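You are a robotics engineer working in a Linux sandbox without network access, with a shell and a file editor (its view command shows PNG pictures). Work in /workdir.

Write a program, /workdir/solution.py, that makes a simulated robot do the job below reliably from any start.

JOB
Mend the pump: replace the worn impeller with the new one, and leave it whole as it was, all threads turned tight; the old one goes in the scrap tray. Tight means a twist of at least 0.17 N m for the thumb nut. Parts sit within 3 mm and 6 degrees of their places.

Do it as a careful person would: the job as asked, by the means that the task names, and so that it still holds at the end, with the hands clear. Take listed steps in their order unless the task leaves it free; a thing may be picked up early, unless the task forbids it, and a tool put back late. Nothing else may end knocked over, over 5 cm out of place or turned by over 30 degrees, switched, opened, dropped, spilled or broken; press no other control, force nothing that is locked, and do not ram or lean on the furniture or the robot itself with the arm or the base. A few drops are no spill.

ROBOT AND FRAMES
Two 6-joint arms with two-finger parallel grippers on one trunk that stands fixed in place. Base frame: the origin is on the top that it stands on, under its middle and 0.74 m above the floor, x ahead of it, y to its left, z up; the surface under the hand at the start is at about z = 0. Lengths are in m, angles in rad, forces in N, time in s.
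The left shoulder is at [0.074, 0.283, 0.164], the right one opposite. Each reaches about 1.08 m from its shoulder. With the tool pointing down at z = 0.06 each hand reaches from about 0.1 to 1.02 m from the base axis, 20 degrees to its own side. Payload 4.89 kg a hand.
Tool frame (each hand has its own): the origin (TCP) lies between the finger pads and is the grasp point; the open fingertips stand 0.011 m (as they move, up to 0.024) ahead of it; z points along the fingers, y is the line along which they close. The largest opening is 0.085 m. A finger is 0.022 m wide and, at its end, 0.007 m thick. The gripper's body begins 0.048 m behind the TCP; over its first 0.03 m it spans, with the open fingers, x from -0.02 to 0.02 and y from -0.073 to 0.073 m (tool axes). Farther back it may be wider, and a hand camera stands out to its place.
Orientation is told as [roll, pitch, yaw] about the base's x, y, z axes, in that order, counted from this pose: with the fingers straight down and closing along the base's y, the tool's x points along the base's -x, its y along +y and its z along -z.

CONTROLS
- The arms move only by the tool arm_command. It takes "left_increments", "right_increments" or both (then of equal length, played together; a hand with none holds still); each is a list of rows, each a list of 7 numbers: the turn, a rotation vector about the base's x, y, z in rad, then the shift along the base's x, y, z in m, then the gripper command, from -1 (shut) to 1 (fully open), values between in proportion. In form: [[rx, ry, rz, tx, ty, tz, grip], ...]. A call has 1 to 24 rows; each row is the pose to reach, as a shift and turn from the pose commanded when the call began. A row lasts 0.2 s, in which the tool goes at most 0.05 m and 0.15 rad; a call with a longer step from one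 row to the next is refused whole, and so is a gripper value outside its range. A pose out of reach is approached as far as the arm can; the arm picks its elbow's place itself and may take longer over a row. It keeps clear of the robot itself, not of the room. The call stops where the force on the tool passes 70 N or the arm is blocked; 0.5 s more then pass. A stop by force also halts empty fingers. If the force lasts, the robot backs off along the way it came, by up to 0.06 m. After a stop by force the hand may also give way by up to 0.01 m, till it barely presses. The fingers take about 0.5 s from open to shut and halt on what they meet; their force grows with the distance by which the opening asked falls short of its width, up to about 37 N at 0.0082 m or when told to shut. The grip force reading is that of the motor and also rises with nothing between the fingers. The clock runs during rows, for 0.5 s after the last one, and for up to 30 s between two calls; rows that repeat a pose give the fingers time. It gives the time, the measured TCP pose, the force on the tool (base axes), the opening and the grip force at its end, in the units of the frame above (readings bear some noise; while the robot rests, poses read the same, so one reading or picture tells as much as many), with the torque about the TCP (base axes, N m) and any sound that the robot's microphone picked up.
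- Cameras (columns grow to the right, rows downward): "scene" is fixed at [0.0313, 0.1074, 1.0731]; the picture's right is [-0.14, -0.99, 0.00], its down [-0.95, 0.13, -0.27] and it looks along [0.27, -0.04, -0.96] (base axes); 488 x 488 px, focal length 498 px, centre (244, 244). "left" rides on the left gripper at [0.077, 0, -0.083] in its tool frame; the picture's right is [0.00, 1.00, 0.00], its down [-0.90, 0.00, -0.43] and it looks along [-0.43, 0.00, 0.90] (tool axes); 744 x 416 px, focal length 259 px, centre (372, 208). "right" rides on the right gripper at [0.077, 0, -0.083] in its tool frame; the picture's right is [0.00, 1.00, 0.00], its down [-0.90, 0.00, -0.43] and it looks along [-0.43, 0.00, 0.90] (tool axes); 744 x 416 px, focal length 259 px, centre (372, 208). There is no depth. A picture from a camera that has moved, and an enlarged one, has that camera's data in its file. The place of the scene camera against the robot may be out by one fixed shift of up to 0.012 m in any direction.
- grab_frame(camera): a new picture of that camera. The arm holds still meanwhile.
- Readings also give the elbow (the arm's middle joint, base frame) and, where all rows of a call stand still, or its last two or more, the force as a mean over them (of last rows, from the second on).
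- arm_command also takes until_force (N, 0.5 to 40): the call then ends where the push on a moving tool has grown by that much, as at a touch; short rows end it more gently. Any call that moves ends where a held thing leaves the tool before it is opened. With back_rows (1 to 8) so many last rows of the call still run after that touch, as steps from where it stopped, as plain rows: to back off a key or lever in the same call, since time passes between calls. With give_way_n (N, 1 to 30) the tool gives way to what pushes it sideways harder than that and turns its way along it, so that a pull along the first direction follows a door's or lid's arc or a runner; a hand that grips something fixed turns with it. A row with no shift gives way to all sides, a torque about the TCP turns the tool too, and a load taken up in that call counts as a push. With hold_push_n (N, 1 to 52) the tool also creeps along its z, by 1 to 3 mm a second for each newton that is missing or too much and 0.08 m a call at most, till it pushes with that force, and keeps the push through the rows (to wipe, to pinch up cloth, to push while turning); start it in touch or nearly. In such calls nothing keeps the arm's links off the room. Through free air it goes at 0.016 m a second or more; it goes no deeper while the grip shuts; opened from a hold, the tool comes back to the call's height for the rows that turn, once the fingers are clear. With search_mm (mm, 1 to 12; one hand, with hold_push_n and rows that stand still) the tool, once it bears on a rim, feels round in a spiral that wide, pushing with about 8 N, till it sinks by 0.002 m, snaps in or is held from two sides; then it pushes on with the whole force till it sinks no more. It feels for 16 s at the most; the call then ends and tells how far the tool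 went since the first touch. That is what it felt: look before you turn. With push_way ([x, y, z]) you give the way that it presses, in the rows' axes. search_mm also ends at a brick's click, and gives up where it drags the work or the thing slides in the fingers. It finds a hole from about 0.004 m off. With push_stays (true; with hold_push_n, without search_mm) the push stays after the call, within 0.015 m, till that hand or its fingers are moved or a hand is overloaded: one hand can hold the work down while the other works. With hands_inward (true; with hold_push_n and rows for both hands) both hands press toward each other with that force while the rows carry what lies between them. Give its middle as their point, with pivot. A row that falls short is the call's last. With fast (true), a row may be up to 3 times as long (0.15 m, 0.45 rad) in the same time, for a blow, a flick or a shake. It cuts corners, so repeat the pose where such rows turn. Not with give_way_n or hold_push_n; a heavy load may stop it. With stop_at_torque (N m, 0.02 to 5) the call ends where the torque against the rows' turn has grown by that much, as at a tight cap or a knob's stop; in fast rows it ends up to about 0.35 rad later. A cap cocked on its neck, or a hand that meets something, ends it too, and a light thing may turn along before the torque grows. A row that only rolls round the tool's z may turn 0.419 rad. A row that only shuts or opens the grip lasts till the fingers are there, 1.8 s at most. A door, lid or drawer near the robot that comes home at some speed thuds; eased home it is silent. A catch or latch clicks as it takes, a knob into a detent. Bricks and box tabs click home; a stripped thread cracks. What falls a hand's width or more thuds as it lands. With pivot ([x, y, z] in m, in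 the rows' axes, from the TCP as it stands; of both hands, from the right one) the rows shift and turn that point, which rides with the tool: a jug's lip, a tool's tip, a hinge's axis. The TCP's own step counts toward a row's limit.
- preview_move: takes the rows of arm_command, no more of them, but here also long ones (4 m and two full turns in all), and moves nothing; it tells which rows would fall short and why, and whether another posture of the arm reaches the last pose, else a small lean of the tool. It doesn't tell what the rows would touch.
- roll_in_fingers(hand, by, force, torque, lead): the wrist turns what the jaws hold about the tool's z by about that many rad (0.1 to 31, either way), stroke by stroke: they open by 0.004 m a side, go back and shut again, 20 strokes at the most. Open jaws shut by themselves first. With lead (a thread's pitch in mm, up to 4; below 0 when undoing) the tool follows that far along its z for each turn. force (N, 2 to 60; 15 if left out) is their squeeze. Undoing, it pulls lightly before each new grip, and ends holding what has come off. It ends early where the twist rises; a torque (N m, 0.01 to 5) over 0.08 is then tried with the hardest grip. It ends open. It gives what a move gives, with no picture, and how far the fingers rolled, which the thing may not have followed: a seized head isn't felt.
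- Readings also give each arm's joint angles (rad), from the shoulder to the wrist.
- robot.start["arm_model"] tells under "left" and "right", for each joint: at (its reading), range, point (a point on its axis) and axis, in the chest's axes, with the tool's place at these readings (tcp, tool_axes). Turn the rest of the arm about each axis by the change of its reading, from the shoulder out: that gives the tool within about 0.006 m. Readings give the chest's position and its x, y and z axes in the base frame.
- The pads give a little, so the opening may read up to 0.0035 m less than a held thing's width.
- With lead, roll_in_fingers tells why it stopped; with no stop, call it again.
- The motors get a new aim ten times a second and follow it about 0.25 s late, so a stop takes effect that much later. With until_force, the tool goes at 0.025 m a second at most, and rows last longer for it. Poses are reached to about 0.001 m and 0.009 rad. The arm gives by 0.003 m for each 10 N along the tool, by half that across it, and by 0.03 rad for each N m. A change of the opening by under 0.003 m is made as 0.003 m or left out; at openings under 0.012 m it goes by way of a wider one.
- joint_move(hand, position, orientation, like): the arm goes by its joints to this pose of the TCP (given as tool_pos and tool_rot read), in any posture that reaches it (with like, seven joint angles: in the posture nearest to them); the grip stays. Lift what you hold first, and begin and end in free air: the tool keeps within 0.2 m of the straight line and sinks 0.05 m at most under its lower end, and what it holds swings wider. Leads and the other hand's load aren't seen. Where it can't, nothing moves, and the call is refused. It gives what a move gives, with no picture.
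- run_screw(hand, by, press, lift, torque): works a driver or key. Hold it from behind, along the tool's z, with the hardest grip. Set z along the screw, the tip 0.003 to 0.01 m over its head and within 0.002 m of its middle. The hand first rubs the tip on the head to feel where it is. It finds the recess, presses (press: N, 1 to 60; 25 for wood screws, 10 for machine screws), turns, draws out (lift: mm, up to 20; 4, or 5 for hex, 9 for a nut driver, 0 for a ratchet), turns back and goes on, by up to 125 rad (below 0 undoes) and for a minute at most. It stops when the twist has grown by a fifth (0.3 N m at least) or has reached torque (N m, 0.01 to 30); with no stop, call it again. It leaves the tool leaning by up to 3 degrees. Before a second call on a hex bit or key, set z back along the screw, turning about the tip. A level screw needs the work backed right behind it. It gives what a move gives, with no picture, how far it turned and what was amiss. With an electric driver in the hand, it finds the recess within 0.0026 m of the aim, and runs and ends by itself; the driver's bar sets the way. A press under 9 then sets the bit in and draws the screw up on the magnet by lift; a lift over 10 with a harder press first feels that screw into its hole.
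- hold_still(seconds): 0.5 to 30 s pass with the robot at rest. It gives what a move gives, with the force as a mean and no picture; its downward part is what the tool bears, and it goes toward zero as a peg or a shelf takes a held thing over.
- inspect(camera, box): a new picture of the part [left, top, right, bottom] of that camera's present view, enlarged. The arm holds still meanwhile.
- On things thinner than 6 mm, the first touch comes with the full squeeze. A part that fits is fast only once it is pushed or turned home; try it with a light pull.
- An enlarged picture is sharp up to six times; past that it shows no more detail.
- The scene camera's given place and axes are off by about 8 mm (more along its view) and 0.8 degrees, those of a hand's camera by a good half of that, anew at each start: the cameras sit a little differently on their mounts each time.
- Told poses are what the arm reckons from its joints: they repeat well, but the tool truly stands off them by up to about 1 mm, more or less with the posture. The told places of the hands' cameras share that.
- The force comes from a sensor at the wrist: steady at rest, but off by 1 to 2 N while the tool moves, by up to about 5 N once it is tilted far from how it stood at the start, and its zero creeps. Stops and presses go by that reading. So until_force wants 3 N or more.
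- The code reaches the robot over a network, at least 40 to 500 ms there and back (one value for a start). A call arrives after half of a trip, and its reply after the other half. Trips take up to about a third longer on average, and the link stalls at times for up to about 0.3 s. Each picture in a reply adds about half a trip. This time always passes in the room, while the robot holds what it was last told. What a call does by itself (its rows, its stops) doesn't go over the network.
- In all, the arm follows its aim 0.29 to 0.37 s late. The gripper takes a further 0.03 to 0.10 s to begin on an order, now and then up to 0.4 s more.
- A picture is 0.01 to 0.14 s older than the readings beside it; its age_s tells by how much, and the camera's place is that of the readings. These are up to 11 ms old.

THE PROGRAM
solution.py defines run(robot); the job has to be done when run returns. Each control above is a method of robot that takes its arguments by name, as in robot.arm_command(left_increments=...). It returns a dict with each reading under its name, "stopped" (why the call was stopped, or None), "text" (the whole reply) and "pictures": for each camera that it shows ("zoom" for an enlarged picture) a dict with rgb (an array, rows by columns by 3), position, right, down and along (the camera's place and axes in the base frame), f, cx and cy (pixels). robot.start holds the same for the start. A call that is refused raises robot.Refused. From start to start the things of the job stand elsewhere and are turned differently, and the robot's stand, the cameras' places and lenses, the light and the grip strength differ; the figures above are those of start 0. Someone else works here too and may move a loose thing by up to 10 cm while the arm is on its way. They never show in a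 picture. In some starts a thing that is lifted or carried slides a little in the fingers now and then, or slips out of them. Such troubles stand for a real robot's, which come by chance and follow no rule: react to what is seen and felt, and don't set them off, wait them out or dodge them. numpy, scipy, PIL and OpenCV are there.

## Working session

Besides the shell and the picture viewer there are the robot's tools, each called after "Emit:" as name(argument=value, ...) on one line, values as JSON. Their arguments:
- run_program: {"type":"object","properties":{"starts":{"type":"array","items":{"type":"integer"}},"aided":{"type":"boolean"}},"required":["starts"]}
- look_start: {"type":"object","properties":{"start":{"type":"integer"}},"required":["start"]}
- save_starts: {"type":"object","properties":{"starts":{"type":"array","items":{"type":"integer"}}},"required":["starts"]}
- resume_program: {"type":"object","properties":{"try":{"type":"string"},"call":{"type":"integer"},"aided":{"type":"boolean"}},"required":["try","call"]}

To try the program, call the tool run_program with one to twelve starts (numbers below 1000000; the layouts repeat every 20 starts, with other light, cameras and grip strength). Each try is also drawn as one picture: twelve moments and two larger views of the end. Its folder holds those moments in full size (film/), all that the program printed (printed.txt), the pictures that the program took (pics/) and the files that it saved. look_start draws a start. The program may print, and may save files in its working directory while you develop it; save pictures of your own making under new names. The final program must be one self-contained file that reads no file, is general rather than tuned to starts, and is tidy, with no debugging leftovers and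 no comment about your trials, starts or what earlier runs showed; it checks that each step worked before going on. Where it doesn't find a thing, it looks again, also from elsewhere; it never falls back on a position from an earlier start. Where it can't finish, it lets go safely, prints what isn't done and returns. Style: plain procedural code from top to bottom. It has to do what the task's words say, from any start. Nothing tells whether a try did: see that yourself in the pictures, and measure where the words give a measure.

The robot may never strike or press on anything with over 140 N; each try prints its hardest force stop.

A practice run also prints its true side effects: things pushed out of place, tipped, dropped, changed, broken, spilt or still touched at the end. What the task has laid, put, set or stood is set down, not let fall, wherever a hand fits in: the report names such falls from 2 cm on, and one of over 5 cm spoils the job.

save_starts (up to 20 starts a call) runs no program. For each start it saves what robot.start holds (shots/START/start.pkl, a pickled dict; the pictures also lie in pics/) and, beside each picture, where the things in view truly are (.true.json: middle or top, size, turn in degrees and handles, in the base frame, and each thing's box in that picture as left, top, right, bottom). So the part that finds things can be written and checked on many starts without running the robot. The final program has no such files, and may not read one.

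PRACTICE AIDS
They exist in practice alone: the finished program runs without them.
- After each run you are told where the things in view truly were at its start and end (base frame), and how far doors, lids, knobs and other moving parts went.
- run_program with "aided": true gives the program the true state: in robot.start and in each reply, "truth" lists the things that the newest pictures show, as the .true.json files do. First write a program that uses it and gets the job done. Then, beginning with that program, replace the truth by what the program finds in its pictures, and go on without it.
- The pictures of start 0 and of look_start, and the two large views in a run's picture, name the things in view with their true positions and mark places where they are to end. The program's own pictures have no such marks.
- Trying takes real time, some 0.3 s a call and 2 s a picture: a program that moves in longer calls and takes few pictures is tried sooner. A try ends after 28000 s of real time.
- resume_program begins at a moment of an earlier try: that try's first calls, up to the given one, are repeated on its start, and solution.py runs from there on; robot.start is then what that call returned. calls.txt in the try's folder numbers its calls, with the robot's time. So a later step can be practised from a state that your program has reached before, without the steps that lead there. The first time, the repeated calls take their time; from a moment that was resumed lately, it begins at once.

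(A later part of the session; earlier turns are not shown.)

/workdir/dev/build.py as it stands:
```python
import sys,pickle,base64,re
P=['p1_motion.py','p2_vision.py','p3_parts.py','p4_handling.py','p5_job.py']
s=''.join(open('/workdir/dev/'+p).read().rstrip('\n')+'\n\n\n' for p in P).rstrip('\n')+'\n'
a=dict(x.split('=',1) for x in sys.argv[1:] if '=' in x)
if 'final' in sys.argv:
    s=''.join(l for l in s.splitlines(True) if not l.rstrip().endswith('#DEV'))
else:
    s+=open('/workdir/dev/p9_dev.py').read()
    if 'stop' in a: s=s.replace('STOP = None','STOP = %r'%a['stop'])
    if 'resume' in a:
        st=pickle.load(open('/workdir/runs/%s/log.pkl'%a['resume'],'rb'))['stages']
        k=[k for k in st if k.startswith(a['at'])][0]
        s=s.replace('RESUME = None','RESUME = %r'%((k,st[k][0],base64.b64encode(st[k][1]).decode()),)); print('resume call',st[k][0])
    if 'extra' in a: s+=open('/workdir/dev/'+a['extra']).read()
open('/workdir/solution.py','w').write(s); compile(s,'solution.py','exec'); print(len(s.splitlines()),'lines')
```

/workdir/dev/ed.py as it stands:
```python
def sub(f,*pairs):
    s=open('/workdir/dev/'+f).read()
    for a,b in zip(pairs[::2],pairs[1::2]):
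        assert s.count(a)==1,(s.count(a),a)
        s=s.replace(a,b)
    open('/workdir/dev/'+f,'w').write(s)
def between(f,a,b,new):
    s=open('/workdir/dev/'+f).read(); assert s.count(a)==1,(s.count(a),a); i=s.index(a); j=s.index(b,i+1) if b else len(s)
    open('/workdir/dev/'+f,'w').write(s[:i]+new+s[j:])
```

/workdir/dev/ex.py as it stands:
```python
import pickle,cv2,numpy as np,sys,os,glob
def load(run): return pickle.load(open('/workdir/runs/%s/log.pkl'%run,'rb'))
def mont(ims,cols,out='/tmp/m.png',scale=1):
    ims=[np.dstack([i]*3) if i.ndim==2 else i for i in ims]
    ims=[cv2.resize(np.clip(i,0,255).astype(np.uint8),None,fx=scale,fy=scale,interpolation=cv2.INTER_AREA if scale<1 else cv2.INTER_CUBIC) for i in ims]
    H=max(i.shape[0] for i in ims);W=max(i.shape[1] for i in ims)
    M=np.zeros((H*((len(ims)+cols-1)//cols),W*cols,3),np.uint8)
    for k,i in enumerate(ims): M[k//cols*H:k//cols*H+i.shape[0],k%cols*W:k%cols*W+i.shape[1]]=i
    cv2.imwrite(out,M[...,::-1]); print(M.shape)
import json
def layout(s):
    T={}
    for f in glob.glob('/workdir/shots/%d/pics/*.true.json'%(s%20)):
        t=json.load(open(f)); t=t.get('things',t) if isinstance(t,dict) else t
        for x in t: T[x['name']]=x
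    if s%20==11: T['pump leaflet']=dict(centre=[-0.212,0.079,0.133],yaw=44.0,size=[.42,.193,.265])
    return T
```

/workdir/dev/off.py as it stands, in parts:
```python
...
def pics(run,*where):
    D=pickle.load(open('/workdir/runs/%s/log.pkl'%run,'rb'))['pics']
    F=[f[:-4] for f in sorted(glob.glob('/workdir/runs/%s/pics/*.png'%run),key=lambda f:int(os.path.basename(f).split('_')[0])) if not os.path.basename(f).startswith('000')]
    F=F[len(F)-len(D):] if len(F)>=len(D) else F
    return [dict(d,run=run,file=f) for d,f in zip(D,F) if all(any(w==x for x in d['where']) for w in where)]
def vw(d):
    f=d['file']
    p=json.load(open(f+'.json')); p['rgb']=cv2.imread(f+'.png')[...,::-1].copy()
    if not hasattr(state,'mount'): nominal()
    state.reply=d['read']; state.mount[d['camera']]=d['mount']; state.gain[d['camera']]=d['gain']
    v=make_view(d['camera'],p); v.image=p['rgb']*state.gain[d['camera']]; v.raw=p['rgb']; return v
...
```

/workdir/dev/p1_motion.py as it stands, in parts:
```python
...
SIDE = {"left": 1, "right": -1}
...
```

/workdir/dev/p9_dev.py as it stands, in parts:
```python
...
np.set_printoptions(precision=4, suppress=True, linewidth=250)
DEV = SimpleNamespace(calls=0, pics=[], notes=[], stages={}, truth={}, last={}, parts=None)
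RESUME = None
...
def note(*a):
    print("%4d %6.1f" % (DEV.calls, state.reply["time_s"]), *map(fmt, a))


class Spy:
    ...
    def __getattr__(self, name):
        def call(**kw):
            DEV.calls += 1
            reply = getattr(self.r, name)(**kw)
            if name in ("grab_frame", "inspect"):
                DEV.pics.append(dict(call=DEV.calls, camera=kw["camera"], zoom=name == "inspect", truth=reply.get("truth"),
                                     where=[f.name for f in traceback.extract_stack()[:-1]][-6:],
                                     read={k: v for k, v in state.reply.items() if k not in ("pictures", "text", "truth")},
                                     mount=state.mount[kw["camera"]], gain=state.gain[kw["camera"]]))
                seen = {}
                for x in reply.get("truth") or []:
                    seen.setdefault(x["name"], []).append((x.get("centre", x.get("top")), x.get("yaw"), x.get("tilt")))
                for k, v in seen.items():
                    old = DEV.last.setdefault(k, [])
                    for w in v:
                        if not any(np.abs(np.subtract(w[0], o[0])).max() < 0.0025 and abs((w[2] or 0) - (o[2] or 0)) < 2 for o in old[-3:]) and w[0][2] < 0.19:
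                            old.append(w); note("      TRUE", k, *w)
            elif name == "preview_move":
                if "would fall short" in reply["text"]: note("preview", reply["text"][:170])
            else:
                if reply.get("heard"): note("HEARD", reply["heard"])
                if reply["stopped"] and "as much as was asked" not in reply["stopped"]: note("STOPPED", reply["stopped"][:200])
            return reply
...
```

```bash
cd /workdir/runs; for s in 8 16; do echo ==== $s; grep -v "locate" 020_start$s/printed.txt | grep -v "^  File\|^    [a-z~]" | cut -c1-200 | tail -75; done
```

```text
==== 8
   0    0.0 ===== find the things
   7   12.6       TRUE roof cooler pump (0.689 -0.036 0.083) 25 0
   7   12.6       TRUE new impeller (0.523 -0.19 0.02) -61 27
   7   12.6       TRUE pump cover (0.691 -0.042 0.159) 25 0
   7   12.6       TRUE thumb nut (0.659 -0.057 0.167) 25 0
   7   12.6       TRUE thumb nut (0.724 -0.027 0.167) 25 0
   7   12.6       TRUE pump strainer (0.691 -0.042 0.167) 25 0
   7   12.6       TRUE scrap (0.524 0.207 0.004) 122 None
  29   36.1 ===== take off the strainer
  36   46.8       TRUE scrap tray (0.524 0.207 0.011) 122 0
  36   46.8       TRUE spares board (0.553 -0.333 0.01) 96 0
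  36   46.8       TRUE teapot crown (0.75 0.29 0.018) 95 0
  36   46.8       TRUE pump leaflet (0.277 0.01 0.133) 93 0
  48   54.8 mount right 4 0.1332 0.2953 [ 0.2383  0.8394 -0.5767 -2.2537  0.2531  2.1337]
  48   54.8 spout 0.69 114.5
  48   54.8 pump [ 0.6922 -0.0415] 24.5
  58   68.8 plan -0.01795 left ([0.6659 0.016  0.1104] -1.143 [-0.455  -0.2073  0.    ])
  66   82.8 pull 0.2139 -2.4
  67   83.7 pull 0.2139 -8.2
  68   84.6 pull 0.2139 -11.9
  69   85.6 pull 0.214 -17.1
  70   86.5 pull 0.2141 -20.6
  71   87.4 pull 0.2153 -22.4
  72   88.3 pull 0.2163 -24.4
  73   88.3 HEARD pop
  73   89.3 pull 0.2316 0.8
  87  108.9       TRUE pump strainer (0.688 -0.036 0.169) 26 4
 102  118.8 mount right 4 0.1753 1.265 [-0.2667  0.6883 -0.042   1.1313 -6.0452 -0.8235]
 102  118.8 spout 0.1883 113
 122  136.7       TRUE worn impeller (0.691 -0.04 0.149) 24 0
 122  136.7 mount right 4 0.09145 0.2023 [-0.0259  0.5915  0.1715  0.3794 -1.3765  0.9639]
 122  136.7 spout 0.2011 112
 142  154.0 mount right 4 0.1543 0.4179 [ 0.3456  0.3533  0.0939 -1.9551 -1.7687  1.1549]
 142  154.0 spout 0.1903 112
Traceback (most recent call last):
<run_path>.Trouble: the pump's spout was not found
Stopped: the pump's spout was not found. Not done: take off the strainer; measure the pump; undo the first nut; undo the second nut; lift off the cover; put the worn impeller in the scrap tray; fit th
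END 142 154.0
==== 16
   0    0.0 ===== find the things
   7   13.3       TRUE roof cooler pump (0.328 0.017 0.083) -101 0
   7   13.3       TRUE new impeller (0.188 0.295 0.021) -95 0
   7   13.3       TRUE pump cover (0.322 0.019 0.159) -101 0
   7   13.3       TRUE thumb nut (0.328 0.054 0.167) -101 0
   7   13.3       TRUE thumb nut (0.315 -0.017 0.167) -101 0
   7   13.3       TRUE pump strainer (0.322 0.019 0.167) -101 0
   7   13.3       TRUE scrap (0.282 -0.165 0.004) -72 None
  29   40.7 ===== take off the strainer
  33   49.5       TRUE pump leaflet (0.558 0.041 0.133) -86 0
  33   49.5       TRUE scrap tray (0.282 -0.165 0.011) -72 0
  36   52.3       TRUE teapot crown (0.1 -0.24 0.018) -84 0
  36   52.3       TRUE spares board (0.304 0.349 0.01) -96 0
  48   62.5 mount right 4 0.1205 0.1367 [  0.8481  -0.814    0.3383   2.0662 -12.0918  -1.6816]
  48   62.5 spout 0.6071 -10
  48   62.5 pump [0.3216 0.0188] -100
  71   97.9 mount left 4 0.1286 0.4937 [-0.7414 -0.7588 -0.8198 -7.7364  4.6781  7.5955]
  71   97.9 spout 0.651 -11.5
  71   97.9 pump [0.3214 0.019 ] -101.5
  80  114.0 plan -0.01049 right ([0.3802 0.0027 0.1107] 2.994 [ 0.3935  0.2323 -0.    ])
 115  162.5 mount left 4 0.1354 0.8531 [ 0.6305 -0.5869 -1.1618 -2.361   1.6703 -1.1006]
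 115  162.5 spout 0.5952 -11.5
 115  162.5 pump [0.3214 0.0189] -101.5
 124  178.5 plan -0.01049 right ([0.3802 0.0026 0.1107] 2.994 [ 0.3935  0.2323 -0.    ])
 159  230.6 mount right 4 0.06755 0.07092 [ 0.0013 -0.0488 -0.253   0.3746  0.5675  0.4607]
 159  230.6 spout 0.6197 -10
 159  230.6 pump [0.3218 0.0182] -100
 169  246.9 preview left hand would fall short: row 7, 8, 9, 10, 11, 12 (row 7: joint 6 at its end (1 is at the shoulder); short by 0.011 m and 0.017 rad; another posture of the arm reaches 
 170  246.9 plan -0.005975 left ([0.3834 0.0034 0.1097] -3.226 [ 0.4035  0.4463 -0.    ])
 179  266.5 pull 0.2147 -2.4
 180  267.7 pull 0.2147 -8.3
 181  268.8 pull 0.2147 -12
 182  269.8 pull 0.2147 -17.8
 183  270.9 pull 0.2148 -19.6
 184  272.0 pull 0.215 -21.9
 185  273.0 pull 0.2162 -25
 186  274.1 pull 0.2166 -26.2
 187  274.1 HEARD pop
 187  275.4 pull 0.228 -0.4
 203  308.7       TRUE roof cooler pump (0.329 0.014 0.083) -98 0
 203  308.7       TRUE pump cover (0.323 0.015 0.159) -98 0
 203  308.7       TRUE thumb nut (0.328 0.05 0.167) -98 0
 203  308.7       TRUE thumb nut (0.318 -0.021 0.167) -98 0
 203  308.7       TRUE pump strainer (0.323 0.015 0.168) -98 0
 218  321.6 mount left 4 0.3037 1.169 [-0.8493 -0.3477  0.1913  0.3245  1.7837 -5.0816]
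 218  321.6 spout 0.5756 -8
 218  321.6 pump [0.3228 0.0145] -98
 228  336.9 plan -0.01028 right ([0.3825 0.0018 0.1107] 3.055 [ 0.3786  0.2559 -0.    ])
 263  389.4 mount right 4 0.1754 0.746 [ 0.2214  0.5158 -0.0268  1.965  -1.4859 -0.6435]
 263  389.4 spout 0.6428 -7.5
 263  389.4 pump [0.3229 0.0142] -97.5
 273  407.0 plan -0.007332 left ([0.3837 0.0105 0.1107] -3.326 [-0.2964  0.3477  0.    ])
Traceback (most recent call last):
<run_path>.Trouble: the strainer did not come off
Stopped: the strainer did not come off. Not done: take off the strainer; measure the pump; undo the first nut; undo the second nut; lift off the cover; put the worn impeller in the scrap tray; fit the
END 287 436.7
```

```bash
cd /workdir/runs; for r in 012_start10 012_start9 014_start16 014_start6 016_start6; do echo == $r; grep -B4 -A2 "left the tool\|thud" $r/printed.txt | cut -c1-260 | head -24; done
```

```text
== 012_start10
down [0.3599, 0.35, 0.0508] [0.0, 0.1, 0.9] True None
down [0.1229, -0.1235, 0.0298] [-0.1, -0.2, 1.5] True None
STOP t 276.1 [0.2027, 0.0536, 0.1834] [-0.004, 0.007, -1.114] F [-0.5, 0.3, 0.1] T [-0.05, -0.07, 0.03] o 0.0245 g 0.1 stop stopped in row 1 (left hand): the force on the tool passed its limit at 70 N (the readings are from after the stop); the commanded pose 
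hub t 277.0 [0.2027, 0.0535, 0.1847] [-0.004, -0.003, -1.113] F [-1.3, 0.2, 3.7] T [0.01, -0.03, 0.03] o 0.0 g 49.4 stop None []
STOP t 278.1 [0.2026, 0.0535, 0.1855] [-0.002, -0.003, -1.113] F [-0.3, -0.1, 0.2] T [0.05, -0.05, 0.03] o 0.0 g 48.3 stop stopped in row 1 (left hand): the held thing left the tool; the commanded pose is now the measured one []
imp pull [(0.1855, 0.2, None), (0.1877, -0.3, None), (0.1897, -0.2, None), (0.1916, -0.3, None), (0.1938, -0.4, None), (0.1958, -0.1, None), (0.1978, -0.2, None), (0.1997, -0.4, None), (0.2018, -0.5, None)]
   TRUE [('roof cool', [0.203, 0.042, 0.083], -154.0, 0), ('worn impe', [0.2, 0.048, 0.149], -155.0, 0)]
== 012_start9
STOP t 51.8 [0.7425, -0.2298, 0.2104] [0.012, 0.017, -2.271] F [-0.5, -0.6, -9.0] T [0.04, 0.2, 0.0] o 0.0299 g 59.3 stop stopped in row 5 (right hand): the force on the tool passed its limit at 80 N (the readings are from after the stop); the commanded pose i
down [0.7425, -0.2298, 0.2104] [1.0, 0.1, -15.9] True None
SHORT t 96.7 [0.7734, -0.25, 0.2106] [0.009, 0.028, -2.758] F [-1.7, 7.5, 32.1] T [0.08, 0.4, -0.1] o 0.0 g 49.6 stop None []
   TEXT: stops so far: 1, the hardest at 80 N
stroke 98.7 [0.774, -0.2491, 0.2109] 1.288 [-1.1, 0.4, 3.3] [0.03, 0.01, 0.01] 0.0 stopped in row 4 (right hand): the held thing left the tool; the comma None
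SHORT t 100.2 [0.7743, -0.2496, 0.2107] [0.025, 0.019, -2.751] F [1.1, -2.1, 1.1] T [0.06, 0.06, 0.03] o 0.0319 g 0.0 stop None []
   TEXT: stops so far: 1, the hardest at 80 N
SHORT t 101.4 [0.774, -0.249, 0.211] [0.025, 0.019, -2.751] F [-0.2, -0.2, 2.9] T [0.07, -0.02, 0.0] o 0.0 g 49.8 stop None []
   TEXT: stops so far: 1, the hardest at 80 N
stroke 103.1 [0.7743, -0.2491, 0.211] 1.883 [0.1, -0.2, 0.6] [0.03, 0.01, 0.01] 0.0 stopped in row 3 (right hand): the held thing left the tool; the comma None
SHORT t 104.4 [0.7747, -0.2496, 0.2114] [0.018, 0.021, -2.756] F [1.2, -2.9, 0.5] T [0.12, -0.02, 0.03] o 0.0317 g 0.1 stop None []
   TEXT: stops so far: 1, the hardest at 80 N
--
   TEXT: stops so far: 1, the hardest at 80 N
down [0.5844, 0.1138, 0.0474] [0.0, -0.1, 0.1] False None
SHORT t 184.9 [0.7277, -0.206, 0.2116] [0.031, 0.032, -2.681] F [0.9, -6.7, 33.3] T [-0.11, 0.27, 0.03] o 0.0244 g 48.5 stop None []
   TEXT: stops so far: 1, the hardest at 80 N
stroke 186.8 [0.7278, -0.2024, 0.2114] 1.888 [-0.7, 0.3, 3.6] [-0.01, 0.09, 0.01] 0.0244 stopped in row 3 (right hand): the held thing left the tool; the comma None
SHORT t 188.1 [0.7277, -0.2004, 0.2114] [0.029, 0.031, -2.677] F [-0.2, 4.5, 2.1] T [0.09, 0.01, 0.09] o 0.0328 g 0.1 stop None []
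   TEXT: stops so far: 1, the hardest at 80 N
== 014_start16
on3 t 351.7 [0.3166, -0.0175, 0.2026] [0.002, 0.006, 2.718] F [0.4, -4.2, -0.3] T [0.1, 0.13, 0.05] o 0.0228 g 60.2  
on4 t 364.3 [0.3149, -0.0169, 0.2025] [0.004, 0.0, 2.707] F [-3.5, -2.9, 0.5] T [0.04, -0.04, 0.04] o 0.0223 g 59.5  
on5 t 376.4 [0.3163, -0.0176, 0.2017] [0.0, -0.002, 2.724] F [-3.3, -2.5, 0.9] T [0.07, 0.04, 0.04] o 0.0228 g 60.0  
on6 t 389.3 [0.3156, -0.0173, 0.2013] [0.004, -0.003, 2.705] F [-2.9, -2.8, 0.0] T [-0.02, -0.02, 0.03] o 0.0228 g 60.0  
on7 t 400.7 [0.3171, -0.017, 0.2041] [-0.005, -0.004, -0.073] F [0.4, -0.4, 1.0] T [0.05, 0.04, 0.0] o 0.0 g 47.6 stopped in row 6 (left hand): the held thing left the tool; the commanded pose is now the measured one 
   TRUE [('roof cool', [0.329, 0.016, 0.083], -100.0, 0), ('thumb nut', [0.329, 0.052, 0.167], -59.0, 0), ('thumb nut', [0.316, -0.019, 0.167], 163.0, 0)]
tight [0.04, 0.04, 0.05, 0.04, 0.05, 0.06, 0.03, 0.04, 0.04, 0.05, 0.04, 0.04, 0.03, 0.06, 0.04, 0.05, 0.06, 0.05, 0.04, 0.05, 0.04, 0.05, 0.04, 0.03, 0.04] 25.8
== 014_start6
   TRUE [('roof cool', [0.336, 0.056, 0.083], -132.0, 0), ('thumb nut', [0.356, 0.087, 0.167], -87.0, 0), ('thumb nut', [0.307, 0.034, 0.167], -132.0, 0)]
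nut t 180.7 [0.3077, 0.0349, 0.1938] [-0.004, -0.002, -0.703] F [-3.2, -2.6, -0.2] T [0.09, -0.2, 0.0] o 0.0227 g 37.9  
break [(-0.19, 0.2), (-0.12, 0.3), (-0.13, 0.1), (-0.1, 0.9), (-0.09, 0.3), (-0.16, 0.1), (-0.18, 0.5), (-0.16, 0.6), (-0.1, 0.5), (-0.04, -0.4), (-0.02, -0.5), (-0.01, -0.1)]
   TRUE [('roof cool', [0.337, 0.058, 0.083], -132.0, 0), ('thumb nut', [0.356, 0.089, 0.167], -86.0, 0), ('thumb nut', [0.308, 0.035, 0.167], -93.0, 0)]
free t 286.0 [0.3111, 0.0348, 0.2162] [-0.019, 0.003, 2.088] F [-0.9, -1.0, -0.8] T [0.15, -0.13, 0.0] o 0.0 g 30.9 stopped in row 1 (left hand): the held thing left the tool; the commanded pose is now the measured one 
   TRUE [('roof cool', [0.341, -0.001, 0.057], 83.0, 87), ('pump cove', [0.417, -0.009, 0.054], 83.0, 87), ('thumb nut', [0.421, -0.045, 0.048], 87.0, 87), ('thumb nut', [0.444, 0.02, 0.011], -91.0, 90)]
on stud t 294.5 [0.4221, 0.0271, 0.1894] [-0.004, 0.002, 2.096] F [-0.7, -0.9, -0.1] T [0.14, -0.11, 0.03] o 0.0 g 30.4  
== 016_start6
s t 287.1 [0.309, 0.0366, 0.2017] [0.016, 0.0, -0.313] F [0.3, 4.4, 3.2] T [0.63, -0.23, -0.3] o 0.024 g 37.4  
   TRUE [('roof cool', [0.251, 0.051, 0.096], 32.0, 21), ('thumb nut', [0.244, 0.003, 0.175], 74.0, 21), ('thumb nut', [0.306, 0.04, 0.174], 141.0, 21)]
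s t 288.5 [0.3086, 0.0361, 0.2039] [0.014, -0.004, 0.485] F [-1.8, 1.9, 7.4] T [0.67, 0.15, -0.2] o 0.0253 g 38.0  
   TRUE [('roof cool', [0.248, 0.025, 0.098], 71.0, 29), ('thumb nut', [0.278, -0.029, 0.166], 114.0, 29), ('thumb nut', [0.304, 0.038, 0.176], -176.0, 29)]
s t 290.6 [0.3124, 0.0344, 0.2141] [-0.021, -0.002, 1.299] F [-0.5, -0.5, 2.3] T [0.07, -0.18, 0.03] o 0.0 g 30.8 stopped in row 2 (left hand): the held thing left the tool; the commanded pose is now the measured one 
   TRUE [('roof cool', [0.255, 0.019, 0.098], 78.0, 33), ('thumb nut', [0.295, -0.034, 0.161], 121.0, 33), ('thumb nut', [0.312, 0.035, 0.173], 147.0, 33)]
s t 292.1 [0.3124, 0.0348, 0.2142] [-0.023, 0.0, 2.103] F [-0.8, -0.1, 2.8] T [0.08, -0.29, 0.01] o 0.0 g 31.0  
```

```bash
cd /workdir/runs; awk '$1>=545 && $1<=1037' 020_start7/printed.txt | grep -v "locate\| cover 0\|pinpoint" | cut -c1-150 | head -120
```

```text
 545  864.9       TRUE worn impeller (0.188 0.018 0.174) -151 0
 545  864.9 HELD worn impeller [ 1.8  0.2 26.8] tilt 0 yaw 178.3 0.0139
 552  878.6       TRUE worn impeller (0.288 -0.214 0.037) 36 0
 552  878.6 HELD worn impeller [ 1.1  0.3 26.6] tilt 0 yaw 171 0.0136
 553  881.9 down worn impeller [ 0.2873 -0.2142  0.0429]
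 555  885.0 ===== fit the new impeller
 558  893.5 preview right hand would fall short: row 12, 13, 14, 15, 16, 17, 18 (row 12: the arm would meet the other arm; short by 0.009 m and 0.035 
 559  893.5 preview right hand would fall short: row 12, 13, 14, 15, 16, 17, 18 (row 12: the arm would meet the other arm; short by 0.038 m and 0.0 ra
 560  893.5 preview right hand would fall short: row 12, 13, 14, 15, 16, 17, 18 (row 12: the arm would meet the other arm; short by 0.021 m and 0.017 
 561  893.5 preview right hand would fall short: row 12, 13, 14, 15, 16, 17, 18 (row 12: the arm would meet the other arm; short by 0.007 m and 0.017 
 562  893.5 preview right hand would fall short: row 12, 13, 14, 15, 16, 17, 18 (row 12: the arm would meet the other arm; short by 0.007 m and 0.0 ra
 563  893.5 preview right hand would fall short: row 12, 13, 14, 15, 16, 17, 18 (row 12: the arm would meet the other arm; short by 0.006 m and 0.017 
 568  903.8       TRUE worn impeller (0.287 -0.213 0.016) 36 0
 582  919.7 tilt [0.1952 0.1888 0.0291] [0.1952 0.1961 0.0101] [ 0.0001 -0.3629]
 590  933.3 grip new impeller [0.1952 0.1836 0.0429] 0.0139
 592  936.2       TRUE new impeller (0.195 0.192 0.043) -96 19
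 592  936.2 HELD new impeller [-0.4  0.3 26.4] tilt 19 yaw 38.8 0.0139
 600  951.8       TRUE new impeller (0.479 0.46 0.033) 84 1
 600  951.8 HELD new impeller [ 0.2  0.2 26.8] tilt 1 yaw 38.9 0.0139
 601  955.1 down new impeller [0.4798 0.4601 0.0387]
 610  966.5       TRUE new impeller (0.48 0.46 0.012) 83 0
 624  982.6 tilt [0.4796 0.4599 0.0223] [0.4798 0.4598 0.003 ] [-0.01   0.005]
 632  995.9 grip new impeller [0.4795 0.4601 0.0376] 0
 640 1005.3       TRUE new impeller (0.502 0.533 0.012) 77 0
 649 1013.8       TRUE brass weight of 500 g (0.2 0.85 0.039) 90 0
 660 1026.2 tilt [0.5018 0.5335 0.0225] [0.5022 0.5335 0.0027] [-0.02 -0.  ]
 671 1043.3 grip new impeller [0.502  0.5342 0.0373] 0.0136
 673 1046.2       TRUE new impeller (0.502 0.533 0.037) 77 0
 673 1046.2 HELD new impeller [ 1.   0.4 25.6] tilt 0 yaw -58 0.0136
 684 1067.0 pump [0.1893 0.0183] -149.7
 686 1069.7 HELD new impeller [ 1.4  0.9 24.7] tilt 0 yaw -57.7 0.0136
 691 1077.4 lower new impeller [0. 0.] [0.1893 0.0185 0.1904] (1.5 0.7 -2)
 697 1087.0 lower new impeller [0.0007 0.0002] [0.1897 0.0186 0.1742] (0.2 1.5 -0.7)
 699 1090.1 ===== put the cover back
 706 1101.3       TRUE new impeller (0.189 0.018 0.149) 17 0
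 722 1129.5 grip cover [ 0.4209 -0.3601  0.0296] 0.0279
 724 1132.4       TRUE pump cover (0.421 -0.36 0.034) -150 0
 724 1132.4 HELD cover [-0.2  0.2 20.7] tilt 0 yaw 180 0.0279
 735 1151.5 pump [0.1895 0.0184] -149.6
 737 1155.9 HELD cover [ 0.4 -0.  20.4] tilt 0 yaw -175.4 0.0279
 740 1160.9 lower cover [0. 0.] [0.1898 0.0186 0.1954] (-0.8 0.6 1)
 746 1169.2 lower cover [0.0007 0.0002] [0.1909 0.0185 0.1951] (-0.6 0 1.4)
 752 1177.4 lower cover [0.0001 0.0007] [0.1903 0.0183 0.195 ] (-0.8 0.3 1.5)
 755 1182.0 lower cover [-0.0005  0.0004] [0.1896 0.0196 0.1952] (-0.7 -0.8 0.4)
 761 1190.3 lower cover [-0.0007 -0.0002] [0.1893 0.0179 0.1948] (-1 -0.5 0.2)
 764 1194.8 lower cover [-0.0001 -0.0007] [0.1895 0.0178 0.1948] (-0.8 -0.4 1.1)
 770 1203.3 lower cover [ 0.0005 -0.0004] [0.1898 0.0179 0.1948] (-0.9 0.2 1.4)
 776 1211.5 lower cover [0.0011 0.0009] [0.1908 0.0191 0.1952] (-0.3 -0.5 0.9)
 781 1218.6 lower cover [-0.0002  0.0014] [0.1895 0.02   0.1952] (-0.7 -0.7 0.1)
 787 1227.2 lower cover [-0.0013  0.0005] [0.1879 0.0193 0.1945] (-0.5 -0.6 0.6)
 793 1235.4 lower cover [-0.0011 -0.0009] [0.1879 0.0183 0.1953] (-1.1 1.7 0.8)
 799 1243.7 lower cover [ 0.0002 -0.0014] [0.1895 0.0171 0.1952] (-0.5 -0.5 -0.1)
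 802 1248.3 lower cover [ 0.0013 -0.0005] [0.1911 0.0176 0.1944] (-0.6 -0.6 1.3)
 810 1260.3 HELD cover [ 0.1 -0.  20.5] tilt 1 yaw -175.4 0.0279
 811 1263.8 down cover [ 0.4207 -0.3599  0.029 ]
 838 1305.1 grip cover [ 0.4216 -0.3599  0.0293] 0.0279
 840 1308.0 HELD cover [ 0.9  0.5 20.5] tilt 0 yaw -179.8 0.0279
 851 1327.2 pump [0.189  0.0183] -149.8
 853 1331.6 HELD cover [ 0.2 -0.1 20.7] tilt 0 yaw -176 0.0279
 858 1339.3 lower cover [0. 0.] [0.1894 0.0184 0.1944] (-0.3 0.1 1.6)
 864 1347.8 lower cover [0.0007 0.0002] [0.1897 0.0186 0.195 ] (-0.7 0 1.1)
 870 1356.3 lower cover [0.0001 0.0007] [0.1888 0.0193 0.1949] (-1 -0.3 0.2)
 875 1363.4 lower cover [-0.0005  0.0004] [0.1881 0.0195 0.1946] (-0.1 0 1.2)
 880 1370.4 lower cover [-0.0007 -0.0002] [0.1882 0.0184 0.1956] (-1 1.7 1.6)
 886 1378.6 lower cover [-0.0001 -0.0007] [0.1897 0.0176 0.1957] (-0.5 -0.5 0.5)
 889 1383.3 lower cover [ 0.0005 -0.0004] [0.1898 0.0177 0.1945] (0.2 -0.5 1.6)
 895 1391.6 lower cover [0.0011 0.0009] [0.191  0.0183 0.1949] (-0.8 -0.8 1.4)
 901 1399.8 lower cover [-0.0002  0.0014] [0.1892 0.0199 0.1954] (-0.7 -0.5 0.3)
 907 1408.1 lower cover [-0.0013  0.0005] [0.1883 0.0193 0.1945] (-0.7 0 0.8)
 910 1412.6 lower cover [-0.0011 -0.0009] [0.188  0.0177 0.1953] (-0.2 0.1 0.8)
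 916 1421.1 lower cover [ 0.0002 -0.0014] [0.1895 0.0169 0.1947] (-0.8 0 1.1)
 921 1428.1 lower cover [ 0.0013 -0.0005] [0.1907 0.0177 0.1946] (-0.5 -0.7 1.4)
 929 1440.1 HELD cover [ 0.1 -0.1 19.9] tilt 1 yaw -175.3 0.0279
 930 1443.7 down cover [ 0.4204 -0.3599  0.029 ]
 954 1482.5 grip cover [ 0.4201 -0.3602  0.0296] 0.0279
 956 1485.4 HELD cover [ 0.5  0.5 20.7] tilt 0 yaw 179.8 0.0279
 967 1504.4 pump [0.189  0.0182] -149.6
 969 1508.7 HELD cover [ 0.3 -0.2 20.7] tilt 0 yaw 179.6 0.0279
 971 1513.9 lower cover [0. 0.] [0.1891 0.0183 0.1797] (-0.7 0.6 0.6)
 973 1517.0 ===== tighten the second nut
 979 1525.0       TRUE pump cover (0.189 0.018 0.159) -149 0
 998 1556.4 grip nut [ 0.4613 -0.2393  0.0406] 0.0229
1000 1559.2       TRUE thumb nut (0.461 -0.239 0.038) -127 1
1000 1559.2 HELD nut [-0.   0.  27.2] tilt 1 yaw 125.5 0.0229
1011 1577.6 pump [0.1892 0.0178] -149.4
1020 1592.0 HELD nut [ 0.   0.3 26.8] tilt 0 yaw 133.3 0.0223
1025 1599.6 stud [0.2205 0.0373 0.2043]
1026 1603.1 spin -1.733 [0.2204 0.0372 0.2041] (-0.3 0.3 -0.4) 0 0.0223 
1027 1606.6 spin -1.733 [0.2203 0.0371 0.2041] (-0.8 -0.2 -0.6) 0 0.0223 
1028 1610.1 spin -1.733 [0.2204 0.037  0.2034] (-0.9 0.1 -0.7) -0.01 0.0223 
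1029 1611.3 try -0.7 -0.3 0.2067
1037 1626.0       TRUE thumb nut (0.46 -0.24 0.033) -141 0
1037 1626.0 HELD nut [ 0.5  0.1 27.1] tilt 0 yaw 133.1 0.0223
```

```bash
cd /workdir/dev; cat > t14.py <<'E'
from off import *
ims=[]
for run,idx in (('020_start7',None),):
    P=[d for d in pics(run) if 'part' in d]
    seen={}
    for d in P:
        seen.setdefault(d['part'],[]).append(d)
    for k,v in seen.items():
        for d in (v[:2] if k!='cover' else v[2:4]):
            ims.append(vw(d).raw); print(k,d['call'])
mont(ims[:10],3,scale=.62)
E
python3 t14.py
```

```text
strainer 92
strainer 104
nut 311
nut 318
cover 724
cover 737
worn impeller 545
worn impeller 552
new impeller 592
new impeller 600
(1032, 1383, 3)
```

View /tmp/m.png

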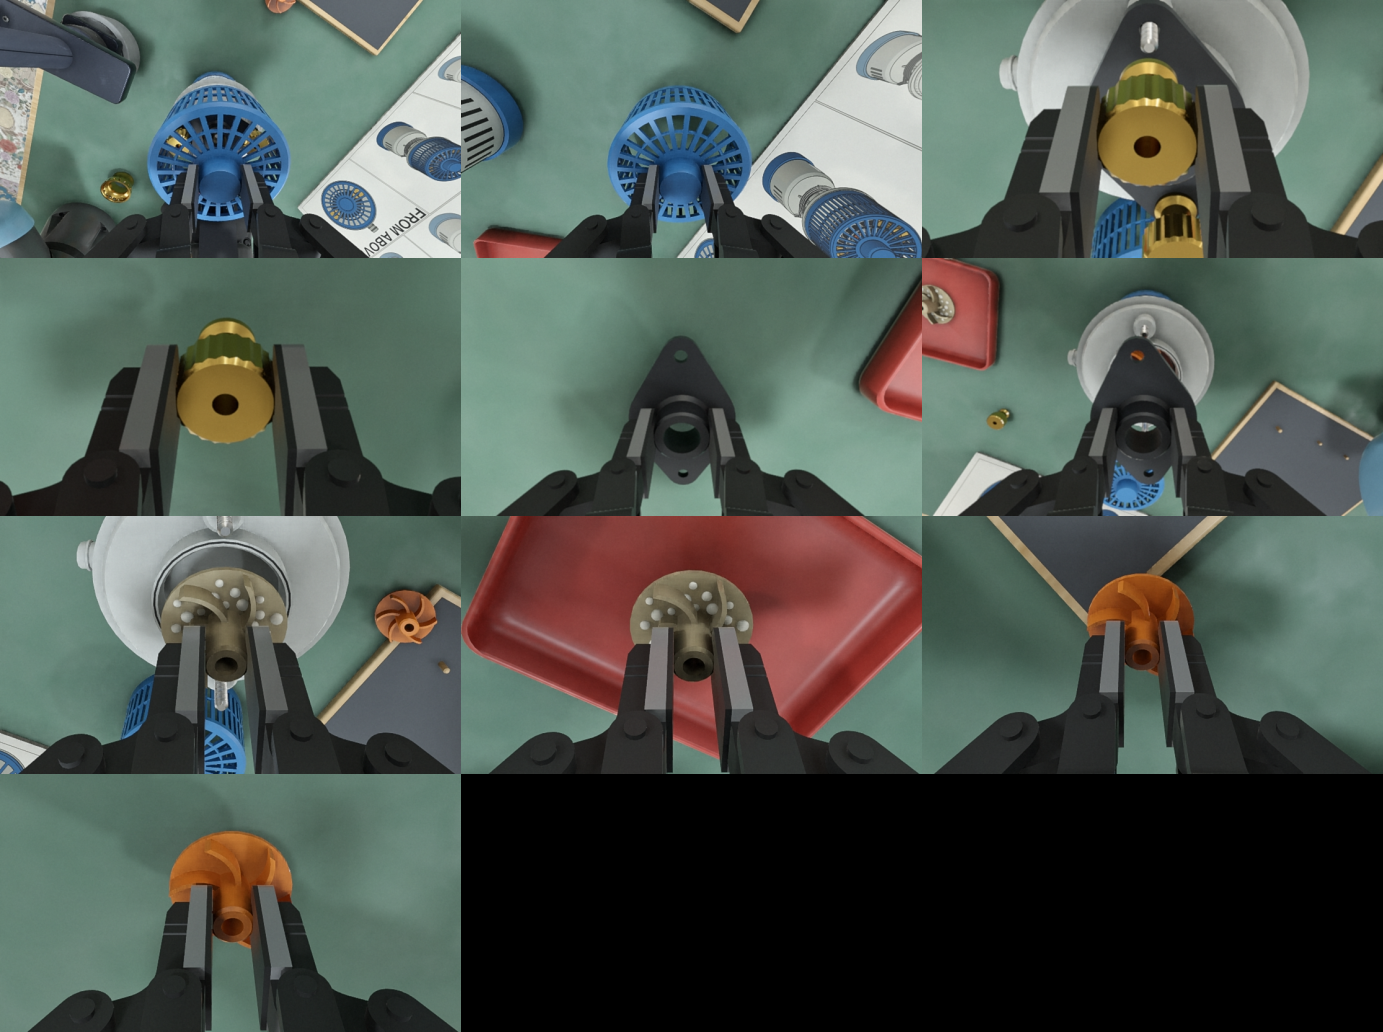

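```bash
cd /workdir/dev; python3 - <<'E'
from ed import *
sub('p9_dev.py','''                if reply.get("heard"): note("HEARD", reply["heard"])
''','''                if DEV.verbose:
                    for h in SIDE:
                        if h + "_increments" in kw:
                            note("   call", h, len(kw[h + "_increments"]), np.array(reply[h + "_tool_pos"]), np.array(reply[h + "_wrist_force"]), np.array(reply[h + "_torque"]), reply[h + "_opening"], (reply["stopped"] or "")[:70], [f.name for f in traceback.extract_stack()[:-2]][-3:])
                if reply.get("heard"): note("HEARD", reply["heard"])
''','DEV = SimpleNamespace(calls=0,','DEV = SimpleNamespace(verbose=False, calls=0,')
E
cat > x1.py <<'E'
DEV.verbose = True
E
python3 build.py extra=x1.py stop="measure the pump"; sed -n 60,90p ../runs/020_start8/calls.txt
```

```text
1422 lines
60 73.8 s arm_command
61 75.1 s arm_command
62 76.4 s arm_command
63 79.4 s arm_command
64 80.7 s arm_command
65 81.8 s arm_command
66 82.8 s arm_command
67 83.7 s arm_command
68 84.6 s arm_command
69 85.6 s arm_command
70 86.5 s arm_command
71 87.4 s arm_command
72 88.3 s arm_command
73 89.3 s arm_command
74 91.8 s arm_command
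75 92.9 s arm_command
76 94.0 s arm_command
77 95.3 s arm_command
78 96.7 s arm_command
79 100.2 s arm_command
80 101.4 s arm_command
81 102.7 s arm_command
82 104.0 s arm_command
83 104.1 s preview_move
84 105.2 s arm_command
85 107.9 s arm_command
86 108.9 s arm_command
87 108.9 s inspect
88 109.6 s preview_move
89 110.9 s arm_command
90 111.0 s grab_frame
```

Emit:
run_program(starts=[8,16], aided=true)

```text
start 8: the program ran to its end; ended at 109 s after 88 calls; force stops 0; side effects: none; picture: runs/021_start8/film.png
truly, at the start (base frame, m): roof cooler pump middle [0.689, -0.036, 0.083], turned 25.0 degrees; new impeller middle [0.523, -0.19, 0.02], turned -61.0 degrees; pump cover middle [0.691, -0.042, 0.159], turned 25.0 degrees; thumb nut middle [0.659, -0.057, 0.167], turned 25.0 degrees; thumb nut middle [0.724, -0.027, 0.167], turned 25.0 degrees; pump strainer middle [0.691, -0.042, 0.167], turned 25.0 degrees; scrap top [0.524, 0.207, 0.004], turned 122.0 degrees; spares board middle [0.553, -0.333, 0.01], turned 96.0 degrees; scrap tray middle [0.524, 0.207, 0.011], turned 122.0 degrees
truly, at the end (base frame, m): roof cooler pump middle [0.689, -0.034, 0.083], turned 25.0 degrees; new impeller middle [0.523, -0.19, 0.02], turned -61.0 degrees; pump cover middle [0.691, -0.04, 0.159], turned 25.0 degrees; thumb nut middle [0.659, -0.055, 0.167], turned 25.0 degrees; thumb nut middle [0.724, -0.025, 0.167], turned 25.0 degrees; pump strainer middle [0.479, 0.0, 0.036], turned 24.0 degrees; worn impeller middle [0.691, -0.04, 0.149], turned 25.0 degrees; scrap top [0.524, 0.207, 0.004], turned 122.0 degrees; pump leaflet middle [0.277, 0.01, 0.133], turned 93.0 degrees; scrap tray middle [0.524, 0.207, 0.011],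 turned 122.0 degrees; spares board middle [0.553, -0.333, 0.01], turned 96.0 degrees; teapot crown middle [0.75, 0.29, 0.018], turned 95.0 degrees
04 -0.28  0.01] 0.0299  (hold_and_pull pull_off shift)
  69   81.5 pull 0.2165 -24.5
  70   81.5    call right 1 [ 0.6928 -0.0411  0.2173] [  2.3   1.2 -25.3] [-0.05 -0.24  0.04] 0.0299  (hold_and_pull pull_off shift)
  70   82.4 pull 0.2173 -25.3
  71   82.4    call right 1 [ 0.6925 -0.0417  0.226 ] [0.3 0.  0. ] [0.   0.04 0.01] 0.0299  (hold_and_pull pull_off shift)
  71   82.4 HEARD pop
  71   84.2 pull 0.226 0
  72   84.2    call right 9 [ 0.6915 -0.0416  0.252 ] [ 0.4 -0.2 -0.8] [0.03 0.05 0.  ] 0.0299  (lift feel_to shift)
  73   87.7       TRUE worn impeller (0.691 -0.04 0.149) 25 0
  73   87.7 HELD strainer [-0.2  1.2 47. ] tilt 0 yaw -91.1 0.0299
  74   87.7    call left 1 [0.6651 0.0171 0.1104] [ 1.4 -1.6  1.3] [ 0.27  0.21 -0.07] 0.0353  (remove_strainer hold_and_pull jaws)
  75   89.4    call left 1 [0.6598 0.0272 0.1368] [ 1.5 -1.5  0.9] [ 0.24  0.21 -0.08] 0.0353  (remove_strainer hold_and_pull move)
  76   90.3    call left 3 [0.6335 0.0859 0.251 ] [ 0.8 -1.2  1.2] [ 0.21  0.12 -0.06] 0.0353  (remove_strainer hold_and_pull move)
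  77   91.7    call left 3 [0.6324 0.086  0.3797] [ 0.2 -1.7  1.3] [0.29 0.05 0.  ] 0.0353  (remove_strainer hold_and_pull move)
  78   93.0    call left 14 [0.4499 0.5193 0.5004] [ 0.2 -0.9  0. ] [ 0.16  0.05 -0.01] 0.0353  (hold_and_pull rest move)
  80   96.5    call right 3 [ 0.6916 -0.0415  0.3797] [ 0.3 -0.3 -0.6] [0.05 0.05 0.01] 0.0299  (travel rise move)
  81   97.9    call right 7 [0.4421 0.0817 0.3807] [ 0.2  0.  -0.8] [0.02 0.03 0.02] 0.0299  (put_aside travel move)
  82  100.1 locate BARE_MAT 1 [ 0.4772 -0.0028  0.    ]
  83  100.1    call right 3 [ 0.4797 -0.0002  0.3797] [ 0.2  0.1 -0.4] [-0.03  0.03 -0.01] 0.0299  (set_down travel move)
  84  101.6    call right 7 [ 0.4806 -0.0002  0.1031] [ 0.8  0.6 -0.2] [-0.07  0.11  0.01] 0.0299  (put_aside set_down move)
  85  103.7       TRUE pump strainer (0.48 -0.001 0.056) 24 0
  85  103.7 HELD strainer [ 0.6  0.9 47.1] tilt 0 yaw -91.1 0.0299
  86  103.7    call right 11 [0.4804 0.0001 0.0831] [0.4 0.4 1. ] [-0.03  0.06  0.  ] 0.0299 stopped in row 9 (right hand): the force on the tool changed by as muc (touch_down feel_to shift)
  86  106.2 down strainer [0.4804 0.0001 0.0831]
  87  106.2    call right 1 [0.4803 0.0001 0.0831] [0.2 0.2 0.3] [-0.03  0.02  0.01] 0.0425  (set_down let_go jaws)
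  88  107.3    call right 3 [0.4802 0.0002 0.1286] [ 0.3  0.2 -0.2] [-0.03  0.05 -0.01] 0.0425  (set_down let_go shift)
  88  108.7 ===== measure the pump
END 88 108.7

start 16: the program ran to its end; ended at 438 s after 290 calls; force stops 0; side effects: none; picture: runs/021_start16/film.png
truly, at the start (base frame, m): roof cooler pump middle [0.328, 0.017, 0.083], turned -101.0 degrees; new impeller middle [0.188, 0.295, 0.021], turned -95.0 degrees; pump cover middle [0.322, 0.019, 0.159], turned -101.0 degrees; thumb nut middle [0.328, 0.054, 0.167], turned -101.0 degrees; thumb nut middle [0.315, -0.017, 0.167], turned -101.0 degrees; pump strainer middle [0.322, 0.019, 0.167], turned -101.0 degrees; scrap top [0.282, -0.165, 0.004], turned -72.0 degrees; pump leaflet middle [0.558, 0.041, 0.133], turned -86.0 degrees; spares board middle [0.304, 0.349, 0.01], turned -96.0 degrees
truly, at the end (base frame, m): roof cooler pump middle [0.328, 0.01, 0.083], turned -102.0 degrees; pump cover middle [0.322, 0.012, 0.159], turned -102.0 degrees; thumb nut middle [0.329, 0.047, 0.167], turned -101.0 degrees; thumb nut middle [0.315, -0.024, 0.167], turned -101.0 degrees; pump strainer middle [0.322, 0.012, 0.168], turned -101.0 degrees; scrap top [0.282, -0.165, 0.004], turned -72.0 degrees; pump leaflet middle [0.558, 0.041, 0.133], turned -86.0 degrees; scrap tray middle [0.282, -0.165, 0.011], turned -72.0 degrees; teapot crown middle [0.1, -0.24, 0.018], turned -84.0 degrees; spares board middle [0.304, 0.349, 0.01], turned -96.0 degrees
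0.12 -0.1  -0.01] 0.0352  (hold_and_pull feel_to shift)
 277  412.1    call left 1 [ 0.3844 -0.0033  0.1102] [2.3 6.6 1.2] [-0.13 -0.03 -0.61] 0.0132  (remove_strainer hold_and_pull jaws)
 278  413.6    call right 1 [0.3222 0.0124 0.2142] [ 0.5 -1.2  0.8] [0.1  0.12 0.02] 0.03  (hold_and_pull pull_off jaws)
 279  415.4    call right 1 [0.3218 0.0125 0.2151] [ 0.5 -0.5 -0.1] [0.05 0.09 0.02] 0.03  (hold_and_pull pull_off shift)
 279  416.5 pull 0.2151 -0.1
 280  416.5    call right 1 [0.322  0.0125 0.2171] [ 0.2 -0.8 -0.5] [0.12 0.03 0.01] 0.03  (hold_and_pull pull_off shift)
 280  417.6 pull 0.2171 -0.5
 281  417.6    call right 1 [0.3221 0.0126 0.2184] [ 0.7 -0.5 -0.4] [0.07 0.1  0.01] 0.03  (hold_and_pull pull_off shift)
 281  418.6 pull 0.2184 -0.4
 282  418.6    call right 9 [0.3217 0.0125 0.2367] [ 0.1 -0.6 -0.4] [0.09 0.   0.01] 0.03  (lift feel_to shift)
 283  421.2    call left 1 [ 0.3841 -0.0031  0.11  ] [-0.2  0.  -0.5] [-0.02 -0.05 -0.05] 0.0352  (remove_strainer hold_and_pull jaws)
 284  422.9    call left 1 [ 0.395  -0.0182  0.1337] [-0.2  0.   0. ] [-0.05 -0.06 -0.04] 0.0352  (remove_strainer hold_and_pull move)
 285  424.0    call left 3 [ 0.4482 -0.0678  0.2415] [-0.7  0.2 -0.7] [-0.04 -0.08 -0.06] 0.0352  (remove_strainer hold_and_pull move)
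 286  425.5    call left 4 [ 0.4494 -0.0684  0.3808] [-1.1  0.4 -0.7] [-0.05 -0.12 -0.07] 0.0352  (remove_strainer hold_and_pull move)
 287  427.1    call left 24 [0.506  0.43   0.4754] [0.6 0.  0.3] [-0.03  0.07  0.03] 0.0352  (hold_and_pull rest move)
 288  432.9    call left 6 [0.4507 0.5201 0.4995] [ 0.4 -0.6  0.4] [ 0.1   0.06 -0.01] 0.0352  (hold_and_pull rest move)
 289  434.9    call right 1 [0.3217 0.0125 0.2366] [ 0.1 -0.6 -0.1] [0.09 0.02 0.  ] 0.0424  (remove_strainer let_go jaws)
 290  436.2    call right 3 [0.3217 0.0127 0.2822] [ 0.4 -1.   0.1] [0.15 0.08 0.02] 0.0424  (remove_strainer let_go shift)
Traceback (most recent call last):
  File "solution.py", line 1315, in run
    step(*things)
    ~~~~^^^^^^^^^
  File "solution.py", line 1020, in remove_strainer
    raise Trouble("the strainer did not come off")
<run_path>.Trouble: the strainer did not come off
Stopped: the strainer did not come off. Not done: take off the strainer; measure the pump; undo the first nut; undo the second nut; lift off the cover; put the worn impeller in the scrap tray; fit the new impeller; put the cover back; tighten the second nut; tighten the first nut; snap the strainer on; clear the hands.
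END 290 437.8
```

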